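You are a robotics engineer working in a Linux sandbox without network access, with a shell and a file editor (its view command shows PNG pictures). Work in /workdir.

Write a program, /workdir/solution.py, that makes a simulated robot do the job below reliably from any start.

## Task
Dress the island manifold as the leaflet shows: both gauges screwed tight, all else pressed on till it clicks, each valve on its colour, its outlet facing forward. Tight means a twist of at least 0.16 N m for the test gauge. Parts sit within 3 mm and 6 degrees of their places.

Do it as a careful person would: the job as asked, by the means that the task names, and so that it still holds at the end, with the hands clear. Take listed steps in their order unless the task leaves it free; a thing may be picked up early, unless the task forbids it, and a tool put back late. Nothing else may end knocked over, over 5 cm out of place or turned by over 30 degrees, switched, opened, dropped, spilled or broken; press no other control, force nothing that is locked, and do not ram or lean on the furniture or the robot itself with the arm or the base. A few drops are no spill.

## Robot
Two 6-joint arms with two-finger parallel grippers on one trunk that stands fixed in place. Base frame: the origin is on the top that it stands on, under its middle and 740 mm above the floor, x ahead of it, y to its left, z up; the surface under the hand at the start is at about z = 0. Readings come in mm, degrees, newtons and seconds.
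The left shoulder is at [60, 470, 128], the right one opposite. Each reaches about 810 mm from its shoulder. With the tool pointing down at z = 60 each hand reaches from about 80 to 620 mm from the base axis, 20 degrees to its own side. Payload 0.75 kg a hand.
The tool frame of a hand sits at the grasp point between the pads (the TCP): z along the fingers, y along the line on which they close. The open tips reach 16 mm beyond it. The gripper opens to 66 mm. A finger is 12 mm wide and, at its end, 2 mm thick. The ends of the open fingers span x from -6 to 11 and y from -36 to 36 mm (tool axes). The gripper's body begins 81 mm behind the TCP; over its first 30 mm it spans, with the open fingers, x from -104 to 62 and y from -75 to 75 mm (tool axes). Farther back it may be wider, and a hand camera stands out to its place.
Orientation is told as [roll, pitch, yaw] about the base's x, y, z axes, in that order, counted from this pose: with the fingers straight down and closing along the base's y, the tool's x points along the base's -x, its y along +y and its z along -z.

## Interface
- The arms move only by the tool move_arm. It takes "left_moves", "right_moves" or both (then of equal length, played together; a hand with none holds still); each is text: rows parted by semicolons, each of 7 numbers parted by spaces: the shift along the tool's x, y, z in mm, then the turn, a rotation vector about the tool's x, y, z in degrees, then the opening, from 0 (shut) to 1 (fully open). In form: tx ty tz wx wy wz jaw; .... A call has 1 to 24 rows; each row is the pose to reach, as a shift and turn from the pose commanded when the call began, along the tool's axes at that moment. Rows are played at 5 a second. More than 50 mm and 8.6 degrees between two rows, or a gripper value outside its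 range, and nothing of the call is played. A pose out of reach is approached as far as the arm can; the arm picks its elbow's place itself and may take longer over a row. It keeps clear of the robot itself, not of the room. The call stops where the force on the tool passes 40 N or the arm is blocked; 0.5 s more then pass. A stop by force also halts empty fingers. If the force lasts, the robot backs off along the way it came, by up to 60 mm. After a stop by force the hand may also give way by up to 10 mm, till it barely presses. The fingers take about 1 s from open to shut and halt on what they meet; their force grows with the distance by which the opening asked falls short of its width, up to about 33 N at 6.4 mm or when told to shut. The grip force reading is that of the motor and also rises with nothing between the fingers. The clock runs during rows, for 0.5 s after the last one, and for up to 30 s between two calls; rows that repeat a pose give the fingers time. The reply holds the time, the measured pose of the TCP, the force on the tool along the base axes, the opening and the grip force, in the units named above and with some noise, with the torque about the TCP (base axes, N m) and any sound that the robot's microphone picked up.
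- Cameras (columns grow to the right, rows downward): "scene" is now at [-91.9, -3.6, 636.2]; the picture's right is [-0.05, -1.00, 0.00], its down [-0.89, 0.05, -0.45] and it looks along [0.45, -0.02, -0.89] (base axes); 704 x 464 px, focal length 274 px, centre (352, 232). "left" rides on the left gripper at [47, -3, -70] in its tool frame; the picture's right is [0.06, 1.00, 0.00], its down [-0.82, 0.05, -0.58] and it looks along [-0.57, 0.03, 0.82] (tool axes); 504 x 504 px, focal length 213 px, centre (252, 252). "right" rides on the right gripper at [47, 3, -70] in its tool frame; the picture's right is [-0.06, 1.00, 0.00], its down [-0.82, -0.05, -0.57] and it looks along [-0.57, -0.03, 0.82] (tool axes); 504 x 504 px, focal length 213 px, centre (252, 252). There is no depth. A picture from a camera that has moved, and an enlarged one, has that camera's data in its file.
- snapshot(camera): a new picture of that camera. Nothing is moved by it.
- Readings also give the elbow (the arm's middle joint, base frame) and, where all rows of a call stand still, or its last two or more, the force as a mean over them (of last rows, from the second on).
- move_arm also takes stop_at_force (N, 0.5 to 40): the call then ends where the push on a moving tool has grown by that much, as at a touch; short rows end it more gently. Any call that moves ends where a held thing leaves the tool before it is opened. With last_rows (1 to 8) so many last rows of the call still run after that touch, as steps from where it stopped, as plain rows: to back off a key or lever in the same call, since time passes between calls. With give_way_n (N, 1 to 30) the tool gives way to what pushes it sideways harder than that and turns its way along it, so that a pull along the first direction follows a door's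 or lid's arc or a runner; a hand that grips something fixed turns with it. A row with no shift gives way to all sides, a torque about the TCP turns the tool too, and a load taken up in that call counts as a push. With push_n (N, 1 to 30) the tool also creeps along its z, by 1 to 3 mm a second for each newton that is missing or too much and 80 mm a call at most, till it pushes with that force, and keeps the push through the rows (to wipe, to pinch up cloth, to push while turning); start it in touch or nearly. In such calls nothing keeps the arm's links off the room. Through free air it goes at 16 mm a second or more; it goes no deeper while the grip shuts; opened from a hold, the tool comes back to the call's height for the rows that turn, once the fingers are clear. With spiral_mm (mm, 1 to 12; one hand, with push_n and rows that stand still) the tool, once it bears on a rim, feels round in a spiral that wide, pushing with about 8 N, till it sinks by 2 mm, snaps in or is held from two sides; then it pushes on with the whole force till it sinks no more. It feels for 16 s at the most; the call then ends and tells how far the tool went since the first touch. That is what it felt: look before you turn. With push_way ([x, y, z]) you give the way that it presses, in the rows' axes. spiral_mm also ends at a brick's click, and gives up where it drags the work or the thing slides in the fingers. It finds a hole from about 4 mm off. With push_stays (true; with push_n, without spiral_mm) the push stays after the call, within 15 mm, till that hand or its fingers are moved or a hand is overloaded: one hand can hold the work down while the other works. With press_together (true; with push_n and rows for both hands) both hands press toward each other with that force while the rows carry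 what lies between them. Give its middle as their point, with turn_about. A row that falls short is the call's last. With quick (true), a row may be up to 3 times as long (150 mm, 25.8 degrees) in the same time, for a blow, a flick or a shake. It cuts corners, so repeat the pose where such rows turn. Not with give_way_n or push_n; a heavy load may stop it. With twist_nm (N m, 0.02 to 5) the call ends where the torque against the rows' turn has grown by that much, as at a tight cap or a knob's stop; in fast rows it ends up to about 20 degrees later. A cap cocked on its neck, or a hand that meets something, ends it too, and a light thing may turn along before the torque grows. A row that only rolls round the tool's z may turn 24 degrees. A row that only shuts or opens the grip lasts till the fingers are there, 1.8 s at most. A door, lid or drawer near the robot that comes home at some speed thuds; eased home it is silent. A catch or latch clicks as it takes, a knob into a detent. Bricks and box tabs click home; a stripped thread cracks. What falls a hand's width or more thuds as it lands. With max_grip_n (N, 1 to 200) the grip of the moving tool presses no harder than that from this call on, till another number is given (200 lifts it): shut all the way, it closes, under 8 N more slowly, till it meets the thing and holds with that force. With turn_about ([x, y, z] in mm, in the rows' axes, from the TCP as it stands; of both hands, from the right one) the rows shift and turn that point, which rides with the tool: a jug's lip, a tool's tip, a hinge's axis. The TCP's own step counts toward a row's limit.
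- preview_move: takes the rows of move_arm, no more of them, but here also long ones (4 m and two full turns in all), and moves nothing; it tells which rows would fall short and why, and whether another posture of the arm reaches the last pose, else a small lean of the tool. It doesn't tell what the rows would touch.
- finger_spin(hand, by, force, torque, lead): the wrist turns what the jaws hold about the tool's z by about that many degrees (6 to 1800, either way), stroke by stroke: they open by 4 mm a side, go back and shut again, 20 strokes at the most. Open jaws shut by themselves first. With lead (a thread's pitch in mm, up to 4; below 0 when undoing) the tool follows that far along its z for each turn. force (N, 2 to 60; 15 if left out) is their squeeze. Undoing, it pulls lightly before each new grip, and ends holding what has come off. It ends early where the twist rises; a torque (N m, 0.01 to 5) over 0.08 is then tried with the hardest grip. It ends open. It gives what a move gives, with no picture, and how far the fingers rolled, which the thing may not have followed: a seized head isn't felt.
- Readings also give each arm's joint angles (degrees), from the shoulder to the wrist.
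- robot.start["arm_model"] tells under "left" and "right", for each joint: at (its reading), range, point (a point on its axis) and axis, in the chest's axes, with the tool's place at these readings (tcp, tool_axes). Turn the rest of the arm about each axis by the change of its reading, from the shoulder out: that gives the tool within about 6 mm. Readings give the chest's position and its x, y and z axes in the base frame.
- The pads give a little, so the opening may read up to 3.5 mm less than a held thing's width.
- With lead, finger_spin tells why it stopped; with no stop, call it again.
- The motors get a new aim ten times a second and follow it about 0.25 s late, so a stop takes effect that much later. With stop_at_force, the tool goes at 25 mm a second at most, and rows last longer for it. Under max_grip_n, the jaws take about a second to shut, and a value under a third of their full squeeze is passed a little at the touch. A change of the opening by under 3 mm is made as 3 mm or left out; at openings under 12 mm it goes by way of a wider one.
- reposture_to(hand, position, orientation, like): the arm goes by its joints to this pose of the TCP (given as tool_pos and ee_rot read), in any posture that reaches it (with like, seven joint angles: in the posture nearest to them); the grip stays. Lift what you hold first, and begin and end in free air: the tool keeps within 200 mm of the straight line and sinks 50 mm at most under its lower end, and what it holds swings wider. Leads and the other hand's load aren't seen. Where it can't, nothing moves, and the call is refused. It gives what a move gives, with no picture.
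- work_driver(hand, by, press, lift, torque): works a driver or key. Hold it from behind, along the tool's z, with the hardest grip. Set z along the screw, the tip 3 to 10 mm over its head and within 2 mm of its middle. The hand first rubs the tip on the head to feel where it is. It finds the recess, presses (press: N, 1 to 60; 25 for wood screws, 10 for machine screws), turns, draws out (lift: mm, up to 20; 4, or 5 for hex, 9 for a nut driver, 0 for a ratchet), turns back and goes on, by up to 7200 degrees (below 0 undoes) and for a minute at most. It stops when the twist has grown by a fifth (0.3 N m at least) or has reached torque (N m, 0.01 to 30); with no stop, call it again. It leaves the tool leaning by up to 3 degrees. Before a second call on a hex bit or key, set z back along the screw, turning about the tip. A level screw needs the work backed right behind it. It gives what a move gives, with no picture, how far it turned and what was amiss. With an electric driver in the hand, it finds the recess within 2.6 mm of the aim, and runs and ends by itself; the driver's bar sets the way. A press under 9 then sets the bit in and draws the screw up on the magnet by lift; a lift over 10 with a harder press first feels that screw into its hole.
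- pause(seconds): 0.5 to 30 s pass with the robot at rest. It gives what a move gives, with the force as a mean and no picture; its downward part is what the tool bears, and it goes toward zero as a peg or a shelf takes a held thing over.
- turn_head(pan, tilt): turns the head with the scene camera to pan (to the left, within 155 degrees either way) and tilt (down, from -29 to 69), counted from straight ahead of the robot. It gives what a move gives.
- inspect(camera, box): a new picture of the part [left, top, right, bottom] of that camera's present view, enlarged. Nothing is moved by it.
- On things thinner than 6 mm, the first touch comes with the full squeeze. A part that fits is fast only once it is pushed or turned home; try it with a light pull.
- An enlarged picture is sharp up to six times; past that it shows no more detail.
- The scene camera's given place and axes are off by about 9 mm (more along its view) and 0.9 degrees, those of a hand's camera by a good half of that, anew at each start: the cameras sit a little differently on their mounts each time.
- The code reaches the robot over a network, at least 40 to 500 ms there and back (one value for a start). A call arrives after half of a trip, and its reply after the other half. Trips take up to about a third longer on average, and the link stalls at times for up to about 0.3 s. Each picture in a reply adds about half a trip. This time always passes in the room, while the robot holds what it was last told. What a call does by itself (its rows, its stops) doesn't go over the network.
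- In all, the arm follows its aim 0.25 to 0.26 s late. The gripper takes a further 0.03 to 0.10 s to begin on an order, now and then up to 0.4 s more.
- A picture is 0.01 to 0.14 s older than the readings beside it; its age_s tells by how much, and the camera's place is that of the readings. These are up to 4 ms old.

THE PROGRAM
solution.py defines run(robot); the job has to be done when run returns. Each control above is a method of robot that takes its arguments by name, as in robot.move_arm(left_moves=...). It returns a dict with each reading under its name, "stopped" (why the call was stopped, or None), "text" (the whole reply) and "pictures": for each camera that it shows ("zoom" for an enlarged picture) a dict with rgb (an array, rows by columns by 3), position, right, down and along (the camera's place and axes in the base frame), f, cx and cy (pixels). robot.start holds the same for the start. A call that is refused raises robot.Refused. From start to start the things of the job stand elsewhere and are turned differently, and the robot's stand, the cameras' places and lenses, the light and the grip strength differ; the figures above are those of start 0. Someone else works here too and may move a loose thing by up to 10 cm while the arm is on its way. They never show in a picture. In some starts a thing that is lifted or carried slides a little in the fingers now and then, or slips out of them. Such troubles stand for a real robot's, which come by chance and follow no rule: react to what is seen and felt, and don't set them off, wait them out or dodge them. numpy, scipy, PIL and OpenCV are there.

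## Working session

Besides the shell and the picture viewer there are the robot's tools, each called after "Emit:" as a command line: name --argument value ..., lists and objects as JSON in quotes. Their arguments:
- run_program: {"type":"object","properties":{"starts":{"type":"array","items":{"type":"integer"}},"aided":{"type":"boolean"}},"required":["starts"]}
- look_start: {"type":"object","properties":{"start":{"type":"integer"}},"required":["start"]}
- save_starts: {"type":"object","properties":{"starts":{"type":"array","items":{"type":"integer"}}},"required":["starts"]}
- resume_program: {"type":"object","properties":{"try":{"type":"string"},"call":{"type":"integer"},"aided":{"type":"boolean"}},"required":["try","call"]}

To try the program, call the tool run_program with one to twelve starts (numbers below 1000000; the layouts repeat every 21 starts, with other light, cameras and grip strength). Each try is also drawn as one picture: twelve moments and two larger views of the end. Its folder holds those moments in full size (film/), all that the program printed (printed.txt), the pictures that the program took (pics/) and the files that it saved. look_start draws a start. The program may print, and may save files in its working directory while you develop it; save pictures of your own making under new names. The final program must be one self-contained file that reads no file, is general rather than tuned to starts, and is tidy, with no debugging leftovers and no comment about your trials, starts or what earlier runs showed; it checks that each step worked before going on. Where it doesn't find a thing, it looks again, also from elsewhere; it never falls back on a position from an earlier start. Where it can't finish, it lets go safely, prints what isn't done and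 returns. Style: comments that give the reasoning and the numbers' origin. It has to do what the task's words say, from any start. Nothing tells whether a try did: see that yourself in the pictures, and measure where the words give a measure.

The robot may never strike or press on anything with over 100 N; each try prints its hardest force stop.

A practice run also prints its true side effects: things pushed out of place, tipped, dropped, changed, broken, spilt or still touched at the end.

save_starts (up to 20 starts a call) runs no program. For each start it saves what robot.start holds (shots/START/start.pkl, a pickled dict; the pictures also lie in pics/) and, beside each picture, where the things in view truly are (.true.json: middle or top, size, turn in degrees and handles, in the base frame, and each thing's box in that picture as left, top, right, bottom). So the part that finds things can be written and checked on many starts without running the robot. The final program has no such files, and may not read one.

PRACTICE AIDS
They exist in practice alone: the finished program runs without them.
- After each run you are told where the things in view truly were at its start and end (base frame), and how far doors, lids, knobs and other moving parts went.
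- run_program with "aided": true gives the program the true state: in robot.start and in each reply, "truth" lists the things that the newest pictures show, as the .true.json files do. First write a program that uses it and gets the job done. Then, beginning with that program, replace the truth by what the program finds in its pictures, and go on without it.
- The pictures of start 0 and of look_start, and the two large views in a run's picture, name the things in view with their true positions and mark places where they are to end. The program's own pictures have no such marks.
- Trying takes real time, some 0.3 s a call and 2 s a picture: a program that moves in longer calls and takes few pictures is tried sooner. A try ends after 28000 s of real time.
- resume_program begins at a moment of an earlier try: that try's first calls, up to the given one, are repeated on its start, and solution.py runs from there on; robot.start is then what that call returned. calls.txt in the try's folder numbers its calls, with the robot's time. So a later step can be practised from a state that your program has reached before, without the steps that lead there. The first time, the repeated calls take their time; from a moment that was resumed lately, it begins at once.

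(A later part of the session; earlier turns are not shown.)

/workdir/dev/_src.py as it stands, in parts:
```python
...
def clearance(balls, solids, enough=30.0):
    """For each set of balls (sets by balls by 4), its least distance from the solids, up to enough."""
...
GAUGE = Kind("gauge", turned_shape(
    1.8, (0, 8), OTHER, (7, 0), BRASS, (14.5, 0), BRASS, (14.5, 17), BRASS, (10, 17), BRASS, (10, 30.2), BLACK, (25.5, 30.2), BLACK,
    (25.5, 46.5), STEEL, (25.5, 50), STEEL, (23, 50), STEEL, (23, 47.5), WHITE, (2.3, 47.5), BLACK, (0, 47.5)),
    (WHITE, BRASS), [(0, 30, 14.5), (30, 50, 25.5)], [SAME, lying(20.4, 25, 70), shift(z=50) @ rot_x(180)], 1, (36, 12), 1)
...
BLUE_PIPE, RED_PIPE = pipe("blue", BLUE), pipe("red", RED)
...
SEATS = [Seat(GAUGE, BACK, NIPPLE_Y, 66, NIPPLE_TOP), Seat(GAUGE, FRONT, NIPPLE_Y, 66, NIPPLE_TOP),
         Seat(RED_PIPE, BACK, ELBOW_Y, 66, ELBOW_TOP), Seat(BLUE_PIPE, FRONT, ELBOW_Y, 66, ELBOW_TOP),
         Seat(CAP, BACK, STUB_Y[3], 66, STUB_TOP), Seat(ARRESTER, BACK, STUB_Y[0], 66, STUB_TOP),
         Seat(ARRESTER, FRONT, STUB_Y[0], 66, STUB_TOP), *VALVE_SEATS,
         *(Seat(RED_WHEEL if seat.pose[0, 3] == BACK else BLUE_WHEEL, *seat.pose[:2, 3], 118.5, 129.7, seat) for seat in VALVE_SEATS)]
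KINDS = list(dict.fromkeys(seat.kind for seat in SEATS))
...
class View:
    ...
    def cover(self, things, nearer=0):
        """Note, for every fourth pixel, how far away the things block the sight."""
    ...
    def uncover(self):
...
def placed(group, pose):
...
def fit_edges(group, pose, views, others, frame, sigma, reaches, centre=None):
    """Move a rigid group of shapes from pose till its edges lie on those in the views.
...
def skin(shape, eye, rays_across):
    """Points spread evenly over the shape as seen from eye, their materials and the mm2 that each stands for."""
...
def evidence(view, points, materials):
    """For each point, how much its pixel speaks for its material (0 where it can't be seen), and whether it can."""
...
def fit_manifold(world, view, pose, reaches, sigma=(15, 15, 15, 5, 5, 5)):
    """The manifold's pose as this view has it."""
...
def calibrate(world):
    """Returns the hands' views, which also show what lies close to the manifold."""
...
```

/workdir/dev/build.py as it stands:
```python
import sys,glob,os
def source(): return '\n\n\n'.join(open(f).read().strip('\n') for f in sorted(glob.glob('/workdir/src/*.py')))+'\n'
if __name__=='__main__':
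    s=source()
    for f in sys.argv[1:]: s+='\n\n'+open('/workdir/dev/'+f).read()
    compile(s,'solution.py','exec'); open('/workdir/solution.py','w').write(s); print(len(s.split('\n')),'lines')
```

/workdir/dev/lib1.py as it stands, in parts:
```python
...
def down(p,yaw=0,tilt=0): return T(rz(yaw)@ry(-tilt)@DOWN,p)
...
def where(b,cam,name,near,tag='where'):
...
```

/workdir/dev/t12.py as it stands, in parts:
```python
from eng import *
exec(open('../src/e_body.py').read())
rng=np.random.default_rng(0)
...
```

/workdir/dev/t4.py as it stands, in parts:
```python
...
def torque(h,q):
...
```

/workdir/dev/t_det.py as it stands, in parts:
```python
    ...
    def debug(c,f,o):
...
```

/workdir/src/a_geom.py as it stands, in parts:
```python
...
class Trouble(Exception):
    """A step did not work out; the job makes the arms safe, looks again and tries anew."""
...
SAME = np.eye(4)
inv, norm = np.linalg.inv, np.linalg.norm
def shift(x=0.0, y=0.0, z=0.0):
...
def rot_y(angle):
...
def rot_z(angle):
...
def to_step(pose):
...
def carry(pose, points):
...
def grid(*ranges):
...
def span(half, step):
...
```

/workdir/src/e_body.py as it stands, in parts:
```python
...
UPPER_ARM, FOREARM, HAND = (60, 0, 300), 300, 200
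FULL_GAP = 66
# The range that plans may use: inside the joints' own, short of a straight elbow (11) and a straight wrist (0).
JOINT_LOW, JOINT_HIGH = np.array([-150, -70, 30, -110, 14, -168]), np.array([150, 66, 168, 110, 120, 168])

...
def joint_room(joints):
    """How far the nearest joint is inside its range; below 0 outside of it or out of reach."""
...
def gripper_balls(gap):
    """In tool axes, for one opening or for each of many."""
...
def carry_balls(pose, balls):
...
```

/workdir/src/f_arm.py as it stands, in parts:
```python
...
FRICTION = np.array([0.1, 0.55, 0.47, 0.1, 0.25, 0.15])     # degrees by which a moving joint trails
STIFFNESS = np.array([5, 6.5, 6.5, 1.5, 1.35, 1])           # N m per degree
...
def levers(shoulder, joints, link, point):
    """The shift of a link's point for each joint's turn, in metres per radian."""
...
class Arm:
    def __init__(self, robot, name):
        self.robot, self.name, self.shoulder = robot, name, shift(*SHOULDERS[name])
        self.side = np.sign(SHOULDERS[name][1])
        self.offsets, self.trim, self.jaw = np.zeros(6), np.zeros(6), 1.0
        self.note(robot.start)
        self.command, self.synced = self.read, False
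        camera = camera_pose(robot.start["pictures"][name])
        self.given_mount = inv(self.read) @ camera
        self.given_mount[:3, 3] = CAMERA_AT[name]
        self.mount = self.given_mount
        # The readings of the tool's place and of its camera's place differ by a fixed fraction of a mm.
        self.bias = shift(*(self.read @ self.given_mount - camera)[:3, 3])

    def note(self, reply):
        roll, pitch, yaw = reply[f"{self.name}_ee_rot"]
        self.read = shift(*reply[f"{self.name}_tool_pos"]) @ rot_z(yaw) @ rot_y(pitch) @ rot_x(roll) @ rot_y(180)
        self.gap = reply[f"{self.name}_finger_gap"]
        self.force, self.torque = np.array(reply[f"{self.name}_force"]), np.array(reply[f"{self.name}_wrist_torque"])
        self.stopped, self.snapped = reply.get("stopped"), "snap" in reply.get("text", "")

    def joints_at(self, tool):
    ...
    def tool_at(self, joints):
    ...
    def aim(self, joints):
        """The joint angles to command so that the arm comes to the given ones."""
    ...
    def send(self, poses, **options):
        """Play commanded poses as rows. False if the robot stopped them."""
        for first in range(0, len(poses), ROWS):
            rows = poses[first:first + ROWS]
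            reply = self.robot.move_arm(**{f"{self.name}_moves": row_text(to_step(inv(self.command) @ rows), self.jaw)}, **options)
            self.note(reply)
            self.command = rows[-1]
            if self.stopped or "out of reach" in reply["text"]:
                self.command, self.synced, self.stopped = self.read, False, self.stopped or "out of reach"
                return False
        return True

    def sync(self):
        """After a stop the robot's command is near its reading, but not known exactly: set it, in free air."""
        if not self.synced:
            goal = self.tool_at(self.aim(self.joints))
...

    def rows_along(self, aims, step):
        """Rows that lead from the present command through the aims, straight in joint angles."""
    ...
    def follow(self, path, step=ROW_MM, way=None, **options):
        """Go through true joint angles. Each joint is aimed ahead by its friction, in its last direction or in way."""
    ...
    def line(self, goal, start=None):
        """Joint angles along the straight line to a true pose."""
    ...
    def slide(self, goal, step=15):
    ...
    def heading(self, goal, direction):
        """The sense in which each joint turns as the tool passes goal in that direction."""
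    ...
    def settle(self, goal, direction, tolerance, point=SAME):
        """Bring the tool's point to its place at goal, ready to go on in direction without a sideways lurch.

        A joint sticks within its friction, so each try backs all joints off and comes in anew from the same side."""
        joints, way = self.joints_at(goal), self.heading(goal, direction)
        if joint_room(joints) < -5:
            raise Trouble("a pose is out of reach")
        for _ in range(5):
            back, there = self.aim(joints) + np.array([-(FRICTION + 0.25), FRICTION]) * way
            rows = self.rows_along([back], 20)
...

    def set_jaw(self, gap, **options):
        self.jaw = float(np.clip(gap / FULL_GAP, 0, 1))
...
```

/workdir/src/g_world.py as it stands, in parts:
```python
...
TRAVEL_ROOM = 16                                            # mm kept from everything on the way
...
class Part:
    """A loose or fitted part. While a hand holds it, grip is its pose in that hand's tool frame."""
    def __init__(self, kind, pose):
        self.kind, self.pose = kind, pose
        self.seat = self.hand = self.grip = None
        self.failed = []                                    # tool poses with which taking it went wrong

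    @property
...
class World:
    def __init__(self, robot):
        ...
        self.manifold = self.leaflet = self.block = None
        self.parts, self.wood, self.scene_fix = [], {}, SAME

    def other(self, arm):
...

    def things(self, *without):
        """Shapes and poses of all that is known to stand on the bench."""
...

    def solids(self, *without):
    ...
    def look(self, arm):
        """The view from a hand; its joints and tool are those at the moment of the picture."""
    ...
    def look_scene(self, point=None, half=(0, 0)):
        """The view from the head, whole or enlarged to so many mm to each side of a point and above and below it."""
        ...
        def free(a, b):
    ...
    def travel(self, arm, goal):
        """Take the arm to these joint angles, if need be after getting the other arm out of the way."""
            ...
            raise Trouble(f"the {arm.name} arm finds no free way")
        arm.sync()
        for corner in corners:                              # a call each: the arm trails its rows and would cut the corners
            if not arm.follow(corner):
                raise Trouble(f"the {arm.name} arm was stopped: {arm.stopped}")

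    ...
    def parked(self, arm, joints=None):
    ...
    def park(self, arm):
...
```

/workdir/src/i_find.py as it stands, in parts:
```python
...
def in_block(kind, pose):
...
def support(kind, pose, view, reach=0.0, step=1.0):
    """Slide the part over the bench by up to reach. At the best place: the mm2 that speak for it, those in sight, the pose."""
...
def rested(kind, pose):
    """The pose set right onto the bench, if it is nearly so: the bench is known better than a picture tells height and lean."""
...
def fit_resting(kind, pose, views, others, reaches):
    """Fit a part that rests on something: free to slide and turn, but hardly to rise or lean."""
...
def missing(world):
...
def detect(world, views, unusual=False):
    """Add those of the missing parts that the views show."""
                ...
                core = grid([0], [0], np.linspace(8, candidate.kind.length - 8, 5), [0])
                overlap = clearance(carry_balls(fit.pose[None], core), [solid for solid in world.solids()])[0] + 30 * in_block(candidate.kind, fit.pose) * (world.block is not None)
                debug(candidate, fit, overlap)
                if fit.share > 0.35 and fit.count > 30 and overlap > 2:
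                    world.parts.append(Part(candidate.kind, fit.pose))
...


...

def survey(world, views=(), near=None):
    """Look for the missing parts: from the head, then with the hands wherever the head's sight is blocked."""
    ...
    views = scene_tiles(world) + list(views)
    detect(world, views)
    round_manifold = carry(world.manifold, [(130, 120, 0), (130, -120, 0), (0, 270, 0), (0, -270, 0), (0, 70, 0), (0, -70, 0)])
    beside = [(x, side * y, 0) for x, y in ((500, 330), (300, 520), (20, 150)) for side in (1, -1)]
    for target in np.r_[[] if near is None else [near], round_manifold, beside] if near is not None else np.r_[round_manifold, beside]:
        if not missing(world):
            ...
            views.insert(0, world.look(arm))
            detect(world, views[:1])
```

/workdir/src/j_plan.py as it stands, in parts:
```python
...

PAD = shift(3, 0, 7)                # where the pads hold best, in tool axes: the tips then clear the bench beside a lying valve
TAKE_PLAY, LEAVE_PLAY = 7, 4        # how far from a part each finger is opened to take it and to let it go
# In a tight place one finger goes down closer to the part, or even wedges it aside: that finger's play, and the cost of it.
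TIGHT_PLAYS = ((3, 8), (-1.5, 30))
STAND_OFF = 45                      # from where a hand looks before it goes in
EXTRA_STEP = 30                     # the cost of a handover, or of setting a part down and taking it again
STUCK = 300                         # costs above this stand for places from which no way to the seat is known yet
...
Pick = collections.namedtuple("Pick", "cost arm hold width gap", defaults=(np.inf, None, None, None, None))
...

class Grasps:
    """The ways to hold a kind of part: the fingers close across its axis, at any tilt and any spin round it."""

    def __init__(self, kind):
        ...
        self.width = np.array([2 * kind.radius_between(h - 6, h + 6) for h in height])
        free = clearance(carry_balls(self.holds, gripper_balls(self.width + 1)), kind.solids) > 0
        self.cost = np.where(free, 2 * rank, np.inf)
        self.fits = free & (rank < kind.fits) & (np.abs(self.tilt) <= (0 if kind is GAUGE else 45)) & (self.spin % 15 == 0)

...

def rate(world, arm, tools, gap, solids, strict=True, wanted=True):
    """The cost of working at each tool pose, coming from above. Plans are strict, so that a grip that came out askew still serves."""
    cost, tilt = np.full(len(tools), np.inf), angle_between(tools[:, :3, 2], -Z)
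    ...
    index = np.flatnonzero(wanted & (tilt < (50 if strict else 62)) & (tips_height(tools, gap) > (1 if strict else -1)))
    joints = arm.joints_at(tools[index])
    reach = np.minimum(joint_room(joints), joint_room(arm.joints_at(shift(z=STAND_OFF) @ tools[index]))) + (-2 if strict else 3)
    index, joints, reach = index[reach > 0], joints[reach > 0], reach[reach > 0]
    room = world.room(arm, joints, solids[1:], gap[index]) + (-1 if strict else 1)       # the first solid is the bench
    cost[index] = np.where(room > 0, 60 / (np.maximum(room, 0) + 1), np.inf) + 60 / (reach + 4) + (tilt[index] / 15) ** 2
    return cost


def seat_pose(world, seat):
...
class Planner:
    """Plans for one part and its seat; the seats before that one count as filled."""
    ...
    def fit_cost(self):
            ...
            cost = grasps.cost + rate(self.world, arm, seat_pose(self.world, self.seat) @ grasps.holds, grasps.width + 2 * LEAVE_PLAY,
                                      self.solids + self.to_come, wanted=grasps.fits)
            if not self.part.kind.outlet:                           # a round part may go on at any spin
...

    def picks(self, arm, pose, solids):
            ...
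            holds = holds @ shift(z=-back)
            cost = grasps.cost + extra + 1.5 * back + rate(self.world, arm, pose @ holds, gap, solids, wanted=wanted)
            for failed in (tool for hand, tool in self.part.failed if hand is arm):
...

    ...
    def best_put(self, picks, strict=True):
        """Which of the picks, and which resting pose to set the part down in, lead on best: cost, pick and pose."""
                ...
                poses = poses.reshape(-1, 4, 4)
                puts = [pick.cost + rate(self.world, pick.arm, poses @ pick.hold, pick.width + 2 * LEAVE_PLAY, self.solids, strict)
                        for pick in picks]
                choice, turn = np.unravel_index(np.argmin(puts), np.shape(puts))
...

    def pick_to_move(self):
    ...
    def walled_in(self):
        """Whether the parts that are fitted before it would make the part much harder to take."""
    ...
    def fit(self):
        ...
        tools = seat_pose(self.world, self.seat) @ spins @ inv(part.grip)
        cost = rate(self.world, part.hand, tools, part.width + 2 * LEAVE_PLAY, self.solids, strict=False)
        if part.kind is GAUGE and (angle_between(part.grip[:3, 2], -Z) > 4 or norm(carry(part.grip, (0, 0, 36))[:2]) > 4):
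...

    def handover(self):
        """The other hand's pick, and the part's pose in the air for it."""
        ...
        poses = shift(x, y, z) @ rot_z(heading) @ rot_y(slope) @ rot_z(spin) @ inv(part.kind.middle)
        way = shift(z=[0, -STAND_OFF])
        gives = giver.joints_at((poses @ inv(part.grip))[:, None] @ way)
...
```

```bash
cd /workdir/src; python3 - <<'E'
def sub(f,a,b,n=1):
    s=open(f).read(); assert a in s,(f,a); open(f,'w').write(s.replace(a,b) if n==0 else s.replace(a,b,n))
# ---- planner: approach along the tool's z
sub('j_plan.py','STAND_OFF = 45                      # from where a hand looks before it goes in\n','LIFT = 45                           # how far a part is lifted straight up; that gets a pipe out of its block\n')
sub('j_plan.py','''class Grasps:''','''def stand_off(kind, holds):
    """How far back along its z the tool has to be for its tips to be well clear of the part."""
    x, _, z = np.moveaxis(carry(inv(holds), kind.balls[:, :3]), -1, 0)
    return 36 - np.min(np.where(np.abs(x) < 28, z, 0), -1)


class Grasps:''')
sub('j_plan.py','''        free = clearance(carry_balls(self.holds, gripper_balls(self.width + 1)), kind.solids) > 0
''','''        self.back, free = stand_off(kind, self.holds), np.ones(len(height), bool)
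        for back, play in ((0, 2), (0, TAKE_PLAY), (12, LEAVE_PLAY), (24, LEAVE_PLAY)):
            balls = carry_balls(self.holds[free] @ shift(z=-back), gripper_balls(self.width[free] + 2 * play))
            free[free] = clearance(balls, kind.solids, 2.0) > 1.5
''')
sub('j_plan.py','''def rate(world, arm, tools, gap, solids, strict=True, wanted=True):
    """The cost of working at each tool pose, coming from above. Plans are strict, so that a grip that came out askew still serves."""''',
'''def rate(world, arm, tools, gap, back, solids, strict=True, wanted=True):
    """The cost of working at each tool pose. A part goes in and out straight up and down, the empty hand along its z by back.

    Plans are strict, so that a grip that comes out a little askew still serves."""''')
sub('j_plan.py','''    joints = arm.joints_at(tools[index])
    reach = np.minimum(joint_room(joints), joint_room(arm.joints_at(shift(z=STAND_OFF) @ tools[index]))) + (-2 if strict else 3)
    index, joints, reach = index[reach > 0], joints[reach > 0], reach[reach > 0]
    room = world.room(arm, joints, solids[1:], gap[index]) + (-1 if strict else 1)       # the first solid is the bench
    cost[index] = np.where(room > 0, 60 / (np.maximum(room, 0) + 1), np.inf) + 60 / (reach + 4) + (tilt[index] / 15) ** 2
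    return cost
''','''    behind = tools[index] @ shift(z=-np.broadcast_to(back, len(tools))[index])
    joints = arm.joints_at(np.array([tools[index], behind, shift(z=LIFT) @ tools[index]]))
    reach, room = joint_room(joints).min(0) + (-2 if strict else 3), np.full(len(index), np.inf)
    for way_point in joints[:2]:
        good = (reach > 0) & (room > 0)
        clear = world.room(arm, way_point[good], solids[1:], gap[index[good]])          # the first solid is the bench
        room[good] = np.minimum(room[good], clear + (-1 if strict else 1))
    good = (reach > 0) & (room > 0)
    cost[index[good]] = 60 / (room[good] + 1) + 60 / (reach[good] + 4) + (tilt[index[good]] / 15) ** 2
    return cost
''')
sub('j_plan.py','''                                      self.solids + self.to_come, wanted=grasps.fits)''','''                                      grasps.back, self.solids + self.to_come, wanted=grasps.fits)''')
sub('j_plan.py','pose @ holds, gap, solids, wanted=wanted)','pose @ holds, gap, grasps.back, solids, wanted=wanted)')
sub('j_plan.py','''pick.width + 2 * LEAVE_PLAY, self.solids, strict)
                        for pick in picks]''','''pick.width + 2 * LEAVE_PLAY,
                                         stand_off(kind, pick.hold), self.solids, strict) for pick in picks]''')
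sub('j_plan.py','part.width + 2 * LEAVE_PLAY, self.solids, strict=False)','part.width + 2 * LEAVE_PLAY, stand_off(part.kind, inv(part.grip)), self.solids, False)')
sub('j_plan.py','way = shift(z=[0, -STAND_OFF])','way = shift(z=[0, -60])')
# ---- arm
sub('f_arm.py','''        self.stopped, self.snapped = reply.get("stopped"), "snap" in reply.get("text", "")''','''        self.stopped = reply.get("stopped")
        self.heard = " ".join(line for line in reply.get("text", "").splitlines() if line.startswith("heard"))''')
sub('f_arm.py','''                self.command, self.synced, self.stopped = self.read, False, self.stopped or "out of reach"''','''                self.command, self.synced = self.tool_at(self.aim(self.joints)), False
                self.stopped = self.stopped or "out of reach"''')
sub('f_arm.py','"""After a stop the robot\'s command is near its reading, but not known exactly: set it, in free air."""','"""After a stop the robot\'s command is known only roughly: set it anew, in free air."""')
sub('f_arm.py','''        joints, way = self.joints_at(goal), self.heading(goal, direction)
''','''        joints, self.way = self.joints_at(goal), self.heading(goal, direction)
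''')
sub('f_arm.py','np.array([-(FRICTION + 0.25), FRICTION]) * way','np.array([-(FRICTION + 0.25), FRICTION]) * self.way')
sub('f_arm.py','''        self.offsets, self.trim, self.jaw = np.zeros(6), np.zeros(6), 1.0''','''        self.offsets, self.trim, self.way, self.jaw = np.zeros(6), np.zeros(6), np.zeros(6), 1.0''')
sub('f_arm.py','''    def set_jaw(self, gap, **options):''','''    def advance(self, goal, step, push=0.0):
        """Go on from a settled pose. To push down, each joint is aimed ahead by as much as that force bends it."""
        joints = self.joints_at(goal)
        bend = levers(self.shoulder, joints, 2, PAD[:3, 3]) @ (-push * Z) / STIFFNESS
        rows = self.rows_along([self.aim(joints) + FRICTION * self.way + bend], step)
        return self.send(np.r_[rows, rows[-1:]])

    def roll(self, angle, step, sink=0.0, **options):
        """Roll the wrist alone, and go along the tool's z by sink."""
        count = int(np.ceil(abs(angle) / step))
        shares = np.arange(1, count + 1) / count
        return self.send(self.command @ shift(z=sink * shares) @ rot_z(angle * shares), **options)

    def set_jaw(self, gap, **options):''')
sub('j_plan.py','PAD = shift(3, 0, 7)                # where the pads hold best, in tool axes: the tips then clear the bench beside a lying valve\n','')
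sub('e_body.py','FULL_GAP = 66\n','FULL_GAP = 66\nPAD = shift(3, 0, 7)        # where the pads hold best, in tool axes: the tips then clear the bench beside a lying valve\n')
sub('g_world.py','''        arm.sync()
''','''        arm.trim = np.zeros(6)
        arm.sync()
''')
sub('g_world.py','''        self.seat = self.hand = self.grip = None
        self.failed = []                                    # tool poses with which taking it went wrong
''','''        self.seat = self.hand = self.grip = self.width = None
        self.home = False                                   # on its seat and clicked or tight
        self.failed = []                                    # arms and tool poses with which taking it went wrong
''')
sub('g_world.py','''    def things(self, *without):''','''    def on_seat(self, seat):
        return next((part for part in self.parts if part.seat is seat), None)

    def things(self, *without):''')
sub('i_find.py','''                overlap = clearance(carry_balls(fit.pose[None], core), [solid for solid in world.solids()])[0] + 30 * in_block(candidate.kind, fit.pose) * (world.block is not None)
                debug(candidate, fit, overlap)
                if fit.share > 0.35 and fit.count > 30 and overlap > 2:''','''                apart = in_block(candidate.kind, fit.pose) or clearance(carry_balls(fit.pose[None], core), world.solids())[0] > 2
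                if fit.share > 0.35 and fit.count > 30 and apart:''')
sub('i_find.py','''    for target in np.r_[[] if near is None else [near], round_manifold, beside] if near is not None else np.r_[round_manifold, beside]:''','''    for target in np.array([*near, *round_manifold, *beside]):''')
sub('i_find.py','def survey(world, views=(), near=None):','def survey(world, views=(), near=(), unusual=False):')
sub('i_find.py','''    detect(world, views)
''','''    detect(world, views, unusual)
''')
sub('i_find.py','detect(world, views[:1])','detect(world, views[:1], unusual)')
E
cat > k_handle.py <<'E'
# --------------------------------------------------------------------------------------------------
# Handling a part: taking it, handing it over and setting it down.
# --------------------------------------------------------------------------------------------------


def locate(world, part, view):
    """Update a loose part's pose from a close view; a part that isn't there is looked for anew."""
    view.uncover()
    view.cover(world.things(part) + view.screens)
    speaks, shows, pose = support(part.kind, part.pose, view, 6, 2)
    fit = fit_resting(part.kind, pose, [view], world.things(part), (4, 2, 1.2))
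    trace("locate", kind=part.kind.name, ev=speaks / max(shows, 1), shows=shows, share=fit.share, count=fit.count, pose=fit.pose, before=part.pose)
    if speaks > 0.3 * shows and fit.share > 0.3 and fit.count > 30:
        part.pose = fit.pose
        return True
    world.parts.remove(part)
    world.lost_near = part.place
    return False


def fit_held(world, part, tool, views, sigma=(3, 1, 4, 3, 7, 4)):
    """The pose of a part in the fingers of tool. It may have slid between the pads, or swung about their line."""
    def fit_from(pose):
        return fit_edges([(part.kind.shape, SAME)], pose, views, world.things(part), tool @ PAD, sigma, (4, 2, 1.2, 1))

    expected = tool @ part.grip
    fit = fit_from(expected)
    if fit.share < 0.6:
        x, z, swing, spin = grid(span(9, 3), span(12, 4), span(30, 7.5), span(24 * bool(part.kind.outlet), 12)).T
        slips = tool @ PAD @ shift(x, 0, z) @ rot_y(swing) @ inv(tool @ PAD) @ expected @ rot_z(spin)
        votes = -0.002 * (np.abs(x) + np.abs(z) + np.abs(swing) / 3 + np.abs(spin) / 3)
        for view in views:
            view.uncover()
            view.cover(view.screens)
            points, materials, _ = skin(part.kind.shape, carry(inv(expected), view.eye), 24)
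            votes = votes + evidence(view, carry(slips, points), materials)[0].mean(1)
        fit = max(fit, fit_from(slips[votes.argmax()]), key=lambda found: found.count)
    trace("held", kind=part.kind.name, share=fit.share, count=fit.count, grip=inv(tool) @ fit.pose, before=part.grip, doubt=fit.doubt, tool=tool)
    return fit


def check_hold(world, part):
    """The pads give by up to 3.5 mm, and a hexagon may turn from its corners to its flats."""
    if part.hand.gap < part.width - 8:
        world.parts.remove(part)
        world.lost_near = part.hand.tool[:3, 3] * (1, 1, 0)
        raise Trouble(f"the {part.kind.name} is not in the fingers")


def measure_grip(world, part, views):
    """views[0] is the holding hand's."""
    check_hold(world, part)
    fit = fit_held(world, part, views[0].tool, views)
    if fit.share > 0.3:
        part.grip = inv(views[0].tool) @ fit.pose
    return fit


def shut_on(part, pick, pose):
    """Shut the fingers on a part that is at pose. They centre it between them."""
    arm = pick.arm
    arm.set_jaw(0, max_grip_n=200)
    if not pick.width - 8 < arm.gap < pick.width + 3:
        arm.set_jaw(pick.gap)
        return False
    grip = inv(arm.tool) @ pose
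    part.hand, part.width = arm, pick.width
    part.grip = shift(y=-carry(grip, Z * (pick.hold @ PAD)[2, 3])[1]) @ grip
    return True


def withdraw(arm, distance):
    """Back along the tool's z, as far as the arm reaches that way."""
    path = arm.line(arm.tool @ shift(z=-distance))
    path = path[np.minimum.accumulate(joint_room(path)) > -5]
    if len(path) and not arm.follow(path, 15):
        raise Trouble(f"the {arm.name} arm was stopped: {arm.stopped}")


def let_go(part, pose):
    """Open the fingers and leave the part at pose."""
    arm, back = part.hand, stand_off(part.kind, inv(part.grip))
    arm.set_jaw(part.width + 2 * LEAVE_PLAY + 1)
    part.hand, part.pose = None, pose
    withdraw(arm, back)


def reach_for(world, part, pick):
    """Put the open fingers round a loose part. False if it isn't where the pick was planned for."""
    arm, back, planned = pick.arm, stand_off(part.kind, pick.hold), part.pose
    arm.jaw = min(pick.gap / FULL_GAP, 1)
    world.travel(arm, arm.joints_at(planned @ pick.hold @ shift(z=-back)))
    if not locate(world, part, world.look(arm)):
        return False
    tool = part.pose @ pick.hold
    miss = to_step(inv(planned @ pick.hold) @ tool)
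    if norm(miss[:3]) > 4 or norm(miss[3:]) > 6:
        return False
    arm.settle(tool @ shift(z=14 - back), tool[:3, 2], 1)
    arrived = arm.advance(tool, 10) and (inv(tool) @ arm.tool)[2, 3] > -3.5
    trace("reached", miss=to_step(inv(tool) @ arm.tool), force=arm.force)
    # Someone may have moved it in the meantime, so look once more.
    if arrived and locate(world, part, world.look(arm)):
        miss = to_step(inv(part.pose @ pick.hold) @ arm.tool)
        if abs(miss[0]) < 4 and abs(miss[1]) < 8:
            return True
    part.failed.append((arm, tool))
    withdraw(arm, back)
    return False


def take(world, part, pick):
    if not reach_for(world, part, pick):
        return
    arm = pick.arm
    if not shut_on(part, pick, part.pose):
        part.failed.append((arm, arm.tool))
        withdraw(arm, stand_off(part.kind, pick.hold))
        raise Trouble(f"the fingers missed the {part.kind.name}")
    arm.slide(shift(z=LIFT) @ arm.tool)
    measure_grip(world, part, [world.look(arm)])


def hand_over(world, part, pick, pose):
    giver, taker, back = part.hand, pick.arm, stand_off(part.kind, pick.hold)
    world.travel(giver, giver.joints_at(pose @ inv(part.grip)))
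    measure_grip(world, part, [world.look(giver)])
    taker.jaw = pick.gap / FULL_GAP
    world.travel(taker, taker.joints_at(giver.tool @ part.grip @ pick.hold @ shift(z=-back - 10)))
    # The two arms disagree by a few mm, so the taker goes by its own sight of the part.
    seen = giver.tool @ part.grip
    for distance in (back - 12, 0):
        fit = fit_edges([(part.kind.shape, SAME)], seen, [world.look(taker)], [], seen @ part.kind.middle, (3, 3, 3, 2, 2, 3), (6, 3, 1.5, 1))
        trace("over", kind=part.kind.name, share=fit.share, count=fit.count, miss=to_step(inv(seen) @ fit.pose), doubt=fit.doubt)
        if fit.share < 0.3:
            raise Trouble(f"the {taker.name} hand doesn't see the {part.kind.name} in the other")
        seen, tool = fit.pose, fit.pose @ pick.hold
        if distance or norm((taker.tool - tool @ shift(z=12 - back))[:3, 3]) > 1:
            taker.settle(tool @ shift(z=12 - back), tool[:3, 2], 0.8)
    width, way_out = part.width, stand_off(part.kind, inv(part.grip))
    if not (taker.advance(tool, 10) and shut_on(part, pick, seen)):
        withdraw(taker, back)
        raise Trouble(f"the {taker.name} hand missed the {part.kind.name}")
    giver.set_jaw(width + 2 * TAKE_PLAY)
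    withdraw(giver, way_out + 10)
    world.park(giver)
    measure_grip(world, part, [world.look(taker)])


def set_down(world, part, pose):
    arm = part.hand
    world.travel(arm, arm.joints_at(shift(z=30) @ pose @ inv(part.grip)))
    measure_grip(world, part, [world.look(arm)])
    tool = pose @ inv(part.grip)
    arm.settle(shift(z=12) @ tool, -Z, 1.5)
    arm.advance(shift(z=-1) @ tool, 5)                      # a little too far, so that it surely rests when the fingers open
    let_go(part, rested(part.kind, arm.tool @ part.grip))
E
cat > l_fit.py <<'E'
# --------------------------------------------------------------------------------------------------
# Fitting a part: lining it up, entering it, and pressing or screwing it home.
# --------------------------------------------------------------------------------------------------

ENTRY = 5                       # mm; so far in, a part is guided by its seat but doesn't drag yet
FULL_PUSH = 34                  # N; with the joints' friction on top, that stays under the robot's stop at 40
PITCH, THREAD = 2, 6            # a gauge's thread takes hold 6 mm above home
TIGHT = 0.3                     # N m: the job asks for 0.16, and the wrist's friction may hide 0.1
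SCREW_GRIP = 18                 # N; the pads then slip at about 0.5 N m, which spares the thread
STROKE = 150                    # the wrist rolls this far to either side of its middle


def sight_seat(world, arm, seat, manifold):
    """Views of a seat from the hand and from the head, and the manifold's pose in this arm's own reckoning.

    A mouth finds its stub from 1.5 mm off at most. The arm isn't that true, but the pictures are, from part to manifold."""
    hand = world.look(arm)
    near = fit_manifold(world, hand, manifold, (4, 2, 1.2, 1), (4, 4, 4, 0.7, 0.7, 0.7))
    head = world.look_scene(carry(seat_pose(world, seat), 10 * Z), (150, 100))
    far = fit_manifold(world, head, world.manifold, (3, 1.5, 1), (3, 3, 3, 0.15, 0.15, 0.15))
    trace("sight", near=(near.share, near.count), far=(far.share, far.count), pose=near.pose, far_pose=far.pose, doubt=near.doubt)
    if near.share < 0.35 or near.count < 60:
        raise Trouble("the manifold is not where it was")
    if far.share < 0.35 or far.count < 60:
        return [hand], near.pose
    head.pose = near.pose @ inv(far.pose) @ head.pose
    return [hand, head], near.pose


def mouth_miss(part, tool, target):
    """Where the held part's mouth is from the target, along the target's axes, and how it is turned from it."""
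    return to_step(inv(target) @ tool @ part.grip)


def enter(world, part, seat, spin):
    """Bring the held part's mouth onto its seat, ENTRY deep. Returns its home pose in the arm's reckoning."""
    arm, manifold = part.hand, world.manifold
    world.travel(arm, arm.joints_at(shift(z=seat.depth + 22) @ seat_pose(world, seat) @ spin @ inv(part.grip)))
    # Should the pictures mislead, the later tries feel round the seat.
    for aside in ((0, 0), (0, 0), (1.2, 0), (-1.2, 0), (0, 1.2), (0, -1.2)):
        for count in range(5):
            views, manifold = sight_seat(world, arm, seat, manifold)
            if measure_grip(world, part, views).share < 0.3:
                raise Trouble(f"the {part.kind.name} can't be made out in the fingers")
            home = manifold @ seat.pose @ shift(*aside) @ spin
            miss = mouth_miss(part, views[0].tool, shift(z=seat.depth + 5) @ home)
            trace("hover", miss=miss, count=count)
            if count and norm(miss[:2]) < 0.35 + 0.1 * count and abs(miss[2]) < 2.5 and norm(miss[3:]) < 1.5 + 0.5 * count:
                break
            arm.settle(shift(z=seat.depth + 5) @ home @ inv(part.grip), -Z, 0.35, part.grip)
        # Straight down from where it is: aiming at the remaining miss would only unsettle the joints.
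        arm.advance(shift(z=-5 - ENTRY - miss[2]) @ arm.tool, 3)
        views, manifold = sight_seat(world, arm, seat, manifold)
        measure_grip(world, part, views)
        home = manifold @ seat.pose @ spin
        miss = mouth_miss(part, views[0].tool, shift(z=seat.depth) @ home)
        trace("entered", miss=miss, force=arm.force)
        if miss[2] < -ENTRY / 2 and norm(miss[:2]) < 2:
            return home
        arm.slide(shift(z=12) @ arm.tool, 5)
    raise Trouble(f"the {part.kind.name} doesn't go onto its seat")


def press(arm, tool, slack):
    """Push toward the tool pose, harder and harder till it clicks. Gives up once the tool is slack past that pose."""
    clicked = False
    for push in np.arange(FULL_PUSH % 4 + 4, FULL_PUSH + 1, 4):
        height = (arm.tool - tool)[2, 3]
        if height < -slack:
            break
        went = arm.advance(shift(z=max(height - 4, 0)) @ tool, 3, push)
        clicked = "snap" in arm.heard
        trace("press", push=push, miss=(arm.tool - tool)[:3, 3], force=arm.force, heard=arm.heard, stopped=arm.stopped)
        if clicked or not went:
            break
    arm.follow(arm.joints_at(shift(z=(arm.tool - tool)[2, 3]) @ tool), 10, 0 * arm.way)        # take the push off
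    return clicked


def screw(part):
    """Screw the held gauge down stroke by stroke, till it is tight."""
    arm, turned = part.hand, 0
    while turned < 1.6 * 360 * THREAD / PITCH:
        arm.set_jaw(0, max_grip_n=SCREW_GRIP)
        if arm.gap < part.width - 8:
            return False
        while (left := STROKE - arm.joints[5]) > 10:
            # A stop takes effect late, so the last half turn goes slowly.
            fast = 360 * THREAD / PITCH - 150 - turned
            angle, step = (min(left, fast), 24) if fast > 10 else (min(left, 140), 6)
            before = arm.joints[5]
            went = arm.roll(angle, step, PITCH * angle / 360, twist_nm=TIGHT)
            turned += arm.joints[5] - before
            trace("stroke", turned=turned, torque=arm.torque, force=arm.force, tool=arm.tool, stopped=arm.stopped, gap=arm.gap, heard=arm.heard)
            if not went:
                # Make sure of the twist: lean on it once more, and read it at rest.
                arm.roll(4, 1)
                trace("stroke", turned=turned, torque=arm.torque, force=arm.force, tool=arm.tool, stopped=arm.stopped, gap=arm.gap, heard=arm.heard)
                if arm.torque[2] > TIGHT:
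                    return True
        arm.set_jaw(part.width + 2 * LEAVE_PLAY + 2)
        arm.roll(-STROKE - arm.joints[5], 24)
    return False


def check_seated(world, part, arm, manifold):
    """Measure how a part that was let go sits on its seat."""
    seat = part.seat
    views, manifold = sight_seat(world, arm, seat, manifold)
    home = manifold @ seat.pose
    start = manifold @ inv(world.manifold) @ part.pose
    others = placed([(shape, inv(world.manifold) @ pose) for shape, pose in world.things(part)], manifold)
    fit = fit_edges([(part.kind.shape, SAME)], start, views, others, home, (1, 1, 4, 2, 2, 8), (4, 2, 1.2, 1))
    miss = to_step(inv(home) @ fit.pose)
    trace("seated", kind=part.kind.name, share=fit.share, count=fit.count, miss=miss, doubt=fit.doubt)
    if fit.share < 0.3:
        world.parts.remove(part)
        world.lost_near = part.place * (1, 1, 0)
        raise Trouble(f"the {part.kind.name} didn't stay on its seat")
    part.pose = seat_pose(world, seat) @ shift(z=max(miss[2], 0)) @ rot_z(miss[5] * bool(part.kind.outlet))
    part.home = part.home and miss[2] < 3


def fit_part(world, part, seat, spin):
    arm = part.hand
    home = enter(world, part, seat, spin)
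    if part.kind is GAUGE:
        arm.advance(shift(z=THREAD - 1.5) @ home @ inv(part.grip), 3)
        part.home = screw(part)
    else:
        part.home = press(arm, home @ inv(part.grip), 4)
    part.seat = seat
    let_go(part, seat_pose(world, seat))
    check_seated(world, part, arm, home @ inv(seat.pose @ spin))


def finish(world, part):
    """Deal with a part that is on its seat but not home: grip a gauge anew, press anything else with the fingertips."""
    kind = part.kind
    tilt, spin = grid([0] if kind is GAUGE else span(30, 10), range(0, 360, 15)).T
    if kind is GAUGE:
        gap, holds = FULL_GAP, shift(z=kind.holds[0]) @ rot_z(spin) @ rot_y(180) @ shift(z=-7)
    else:
        gap = 15 if kind in (RED_PIPE, BLUE_PIPE) else 0                # on a pipe, the tips stand on its wall
        holds = kind.middle @ kind.middle @ rot_z(spin) @ rot_y(180 + tilt) @ shift(-3, 0, -16)
    costs = [rate(world, arm, seat_pose(world, part.seat) @ holds, gap, 40, world.solids(part), False) for arm in world.arms]
    choice, index = np.unravel_index(np.argmin(costs), np.shape(costs))
    arm, hold = world.arms[choice], holds[index]
    arm.jaw = gap / FULL_GAP
    world.travel(arm, arm.joints_at(part.pose @ hold @ shift(z=-40)))
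    _, manifold = sight_seat(world, arm, part.seat, world.manifold)
    tool = manifold @ inv(world.manifold) @ part.pose @ hold
    if kind is GAUGE:
        arm.settle(shift(z=28) @ tool, -Z, 0.7)
        arm.advance(tool, 10)
        part.hand, part.grip, part.width = arm, inv(hold), 2 * kind.radius
        part.home = screw(part)
        let_go(part, seat_pose(world, part.seat))
    else:
        arm.settle(shift(z=6) @ tool, -Z, 0.7)
        part.home = press(arm, manifold @ part.seat.pose @ hold, 8)
        arm.slide(shift(z=35) @ arm.tool)
    check_seated(world, part, arm, manifold)
E
cat > m_job.py <<'E'
# --------------------------------------------------------------------------------------------------
# The job.
# --------------------------------------------------------------------------------------------------


def last_seat(kind):
    return [seat for seat in SEATS if seat.kind is kind][-1]


def filled(world, seat):
    part = world.on_seat(seat)
    return part is not None and part.home


def look_again(world):
    """Find the parts that have gone from their places: first from where the hands are, then all over the bench."""
    for arm in world.arms:
        if missing(world) and not world.parked(arm):
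            detect(world, [world.look(arm)])
    for unusual in (False, True):
        if missing(world):
            survey(world, near=[world.lost_near], unusual=unusual)


def put_aside(world, part, seat):
    _, _, pose = Planner(world, part, seat).best_put([Pick(0, part.hand, inv(part.grip), part.width)], strict=False)
    if pose is None:
        raise Trouble(f"there is no place to set the {part.kind.name} down")
    set_down(world, part, pose)


def bring_on(world, part, seat):
    """The held part's next stage: its seat, the other hand, or a place where it can be taken better."""
    planner = Planner(world, part, seat)
    cost, spin = planner.fit()
    pick, pose = planner.handover() if cost > 50 else (Pick(), None)
    if cost < min(pick.cost, 80):
        fit_part(world, part, seat, spin)
    elif pick.cost < 90:
        hand_over(world, part, pick, pose)
    else:
        put_aside(world, part, seat)


def fetch(world, planner, pick, depth=0):
    """Take a part, or first another that is in the way of that."""
    blocker = planner.blocker() if pick.cost > 130 and depth < 2 else None
    if blocker:
        other = Planner(world, blocker, last_seat(blocker.kind))
        fetch(world, other, other.pick_to_move(), depth + 1)
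    elif np.isfinite(pick.cost):
        take(world, planner.part, pick)
    else:
        raise Trouble(f"no hand can take the {planner.part.kind.name}")


def next_move(world, seat):
    held, seated = next((part for part in world.parts if part.hand), None), world.on_seat(seat)
    if held and held.kind is seat.kind and not seated:
        bring_on(world, held, seat)
    elif held:
        put_aside(world, held, last_seat(held.kind))
    elif seated:
        finish(world, seated)
    else:
        look_again(world)
        for part in world.loose:
            planner = Planner(world, part, last_seat(part.kind))
            if part.kind is not seat.kind and not part.cleared:
                if planner.walled_in() and np.isfinite((pick := planner.pick_to_move()).cost):
                    return fetch(world, planner, pick)
                part.cleared = True
        planners = [Planner(world, part, seat) for part in world.loose if part.kind is seat.kind]
        if not planners:
            raise Trouble(f"no {seat.kind.name} is in sight")
        pick, planner = min(((planner.pick(), planner) for planner in planners), key=lambda found: found[0].cost)
        fetch(world, planner, pick)


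def recover(world):
    """After a mishap: see what the hands still hold, and get them clear of things."""
    reply = world.robot.pause(seconds=1)
    for arm in world.arms:
        arm.note(reply)
        load = world.load(arm)
        if load and arm.gap < load.width - 8:
            world.parts.remove(load)
            world.lost_near = arm.tool[:3, 3] * (1, 1, 0)
        if world.room(arm, arm.joints[None], world.solids(), arm.gap)[0] < TRAVEL_ROOM:
            withdraw(arm, 30)


def fill(world, seat):
    troubles = 0
    for _ in range(30):
        if filled(world, seat) or troubles > 6:
            break
        try:
            if troubles and not world.calm:
                world.calm = True
                recover(world)
            next_move(world, seat)
        except (Trouble, world.robot.Refused) as trouble:
            print(f"{seat.name}: {trouble}")
            troubles, world.calm = troubles + 1, False


def run(robot):
    world = World(robot)
    for arm in world.arms:
        world.park(arm)
    for arm in world.arms:
        world.look(arm)
    survey(world, calibrate(world))
    dress(world)


def dress(world):
    for seat in SEATS:
        if not seat.on or filled(world, seat.on):
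            fill(world, seat)
    for arm in world.arms:
        world.park(arm)
    undone = [seat.name for seat in SEATS if not filled(world, seat)]
    print("Not done: " + ", ".join(undone) if undone else "The manifold is dressed.")
E
python3 - <<'E'
def sub(f,a,b,n=1):
    s=open(f).read(); assert a in s,(f,a); open(f,'w').write(s.replace(a,b) if n==0 else s.replace(a,b,n))
sub('g_world.py','''        self.failed = []   ''','''        self.cleared = False                                # known to stay in reach while the manifold is dressed
        self.failed = []   ''')
sub('g_world.py','''        self.parts, self.wood, self.scene_fix = [], {}, SAME''','''        self.parts, self.wood, self.scene_fix = [], {}, SAME
        self.lost_near, self.calm = np.array([150.0, 0, 0]), True''')
E
cd ../dev; cat > rec.py <<'E'


# ---- dev recorder
import pickle, time, traceback, sys, builtins
LOG=[]; TRACE=[]; SAID=[]
class Rec:
    def __init__(s,r): s.r=r; s.start=r.start; s.Refused=r.Refused; s.n=0; s.t=r.start['time']; s.np=0; s.w=None
    def __getattr__(s,name):
        def f(**k):
            r=getattr(s.r,name)(**k); s.n+=1; s.t=r.get('time',s.t)
            e={a:b for a,b in r.items() if a!='pictures'}
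            e['pics']={c:{a:b for a,b in p.items() if a!='rgb'} for c,p in r.get('pictures',{}).items()}
            s.np+=len(e['pics']); fr=sys._getframe(1); st=[]
            while fr: st.append(fr.f_code.co_name); fr=fr.f_back
            e.update(n=s.n,name=name,args=k,tag='',stack=st[:st.index('run') if 'run' in st else 6][::-1]); LOG.append(e); return r
        return f
REC=None
def trace(tag,**k): TRACE.append(dict(tag=tag,n=REC.n,t=REC.t,cpu=time.process_time(),**k))
def print(*a): trace('say',text=' '.join(map(str,a))); SAID.append('%d %s'%(REC.n,' '.join(map(str,a))[:110]))
def state(w):
    nm=lambda a:a.name if a else None
    return pickle.loads(pickle.dumps(dict(arms={a.name:{k:v for k,v in a.__dict__.items() if k!='robot'} for a in w.arms},
        world={k:v for k,v in w.__dict__.items() if k not in('robot','arms','parts','overview')},
        parts=[dict(p.__dict__,kind=p.kind.name,seat=SEATS.index(p.seat) if p.seat else None,hand=nm(p.hand),failed=[(a.name,t) for a,t in p.failed]) for p in w.parts])))
def restore(robot,st):
    w=World.__new__(World); w.robot=robot; w.arms=[]; w.parts=[]
    for n,d in st['arms'].items():
        a=Arm.__new__(Arm); a.__dict__.update(d); a.robot=robot; w.arms.append(a)
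    w.__dict__.update(st['world']); A={a.name:a for a in w.arms}; K={k.name:k for k in KINDS}
    for d in st['parts']:
        p=Part(None,None); p.__dict__.update(d); p.kind=K[d['kind']]; p.seat=None if d['seat'] is None else SEATS[d['seat']]; p.hand=A.get(d['hand'])
        p.failed=[(A[a],t) for a,t in d.get('failed',[])]; w.parts.append(p)
    return w
_view=World.view
def _v(self,camera,picture,pose,screens):
    v=_view(self,camera,picture,pose,screens); v.n=REC.n; trace('view',camera=camera,pose=pose,state=state(self)); return v
World.view=_v
_next=next_move
def next_move(world,seat): trace('move',seat=seat.name,state=state(world)); _next(world,seat)
def _wrap(name):
    f=globals()[name]
    def g(world,part,*a):
        trace('do',what=name,kind=part.kind.name,place=part.place,args=[dict(x._asdict(),arm=x.arm.name) if isinstance(x,Pick) else getattr(x,'name',x) for x in a]); return f(world,part,*a)
    globals()[name]=g
for _n in('take','hand_over','set_down','fit_part','finish'): _wrap(_n)
_run=run
RESUME=None
def run(robot):
    global REC
    REC=Rec(robot); t0=time.time()
    try:
        if RESUME:
            import base64,zlib
            w=restore(REC,pickle.loads(zlib.decompress(base64.b64decode(RESUME)))); w.look_scene(); dress(w)
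        else: _run(REC)
    except Exception: print('CRASH'); SAID.append(traceback.format_exc()[-600:])
    finally:
        pickle.dump(LOG,open('log.pkl','wb')); pickle.dump(TRACE,open('trace.pkl','wb'))
        pickle.dump({k:(v if k!='pictures' else {c:{a:b for a,b in p.items() if a!='rgb'} for c,p in v.items()}) for k,v in robot.start.items()},open('start.pkl','wb'))
        builtins.print('\n'.join(SAID[-6:])); builtins.print('calls',REC.n,'pics',REC.np,'sim %.0f'%REC.t,'cpu %.0f'%time.process_time(),'real %.0f'%(time.time()-t0))
E
python3 build.py rec.py; export OMP_NUM_THREADS=1 OPENBLAS_NUM_THREADS=1;  python3 t_plan.py 020_start0 020_start12
```

```text
2217 lines
/020_start0 [318.51  12.79]
  front white valv l(448,148) h13 t75 lean8 play7 [66] > over r(230,70) h45 t0 lean57 play7 [46] > fit [5] 1.1s
32.93083167076111
020_start12 [321.58  14.65]
  back yellow valv r(441,-36) h16 t105 lean15 play3 [99] > over l(150,-70) h45 t30 lean14 play7 [51] > fit [10] 3.5s
29.287084579467773
```

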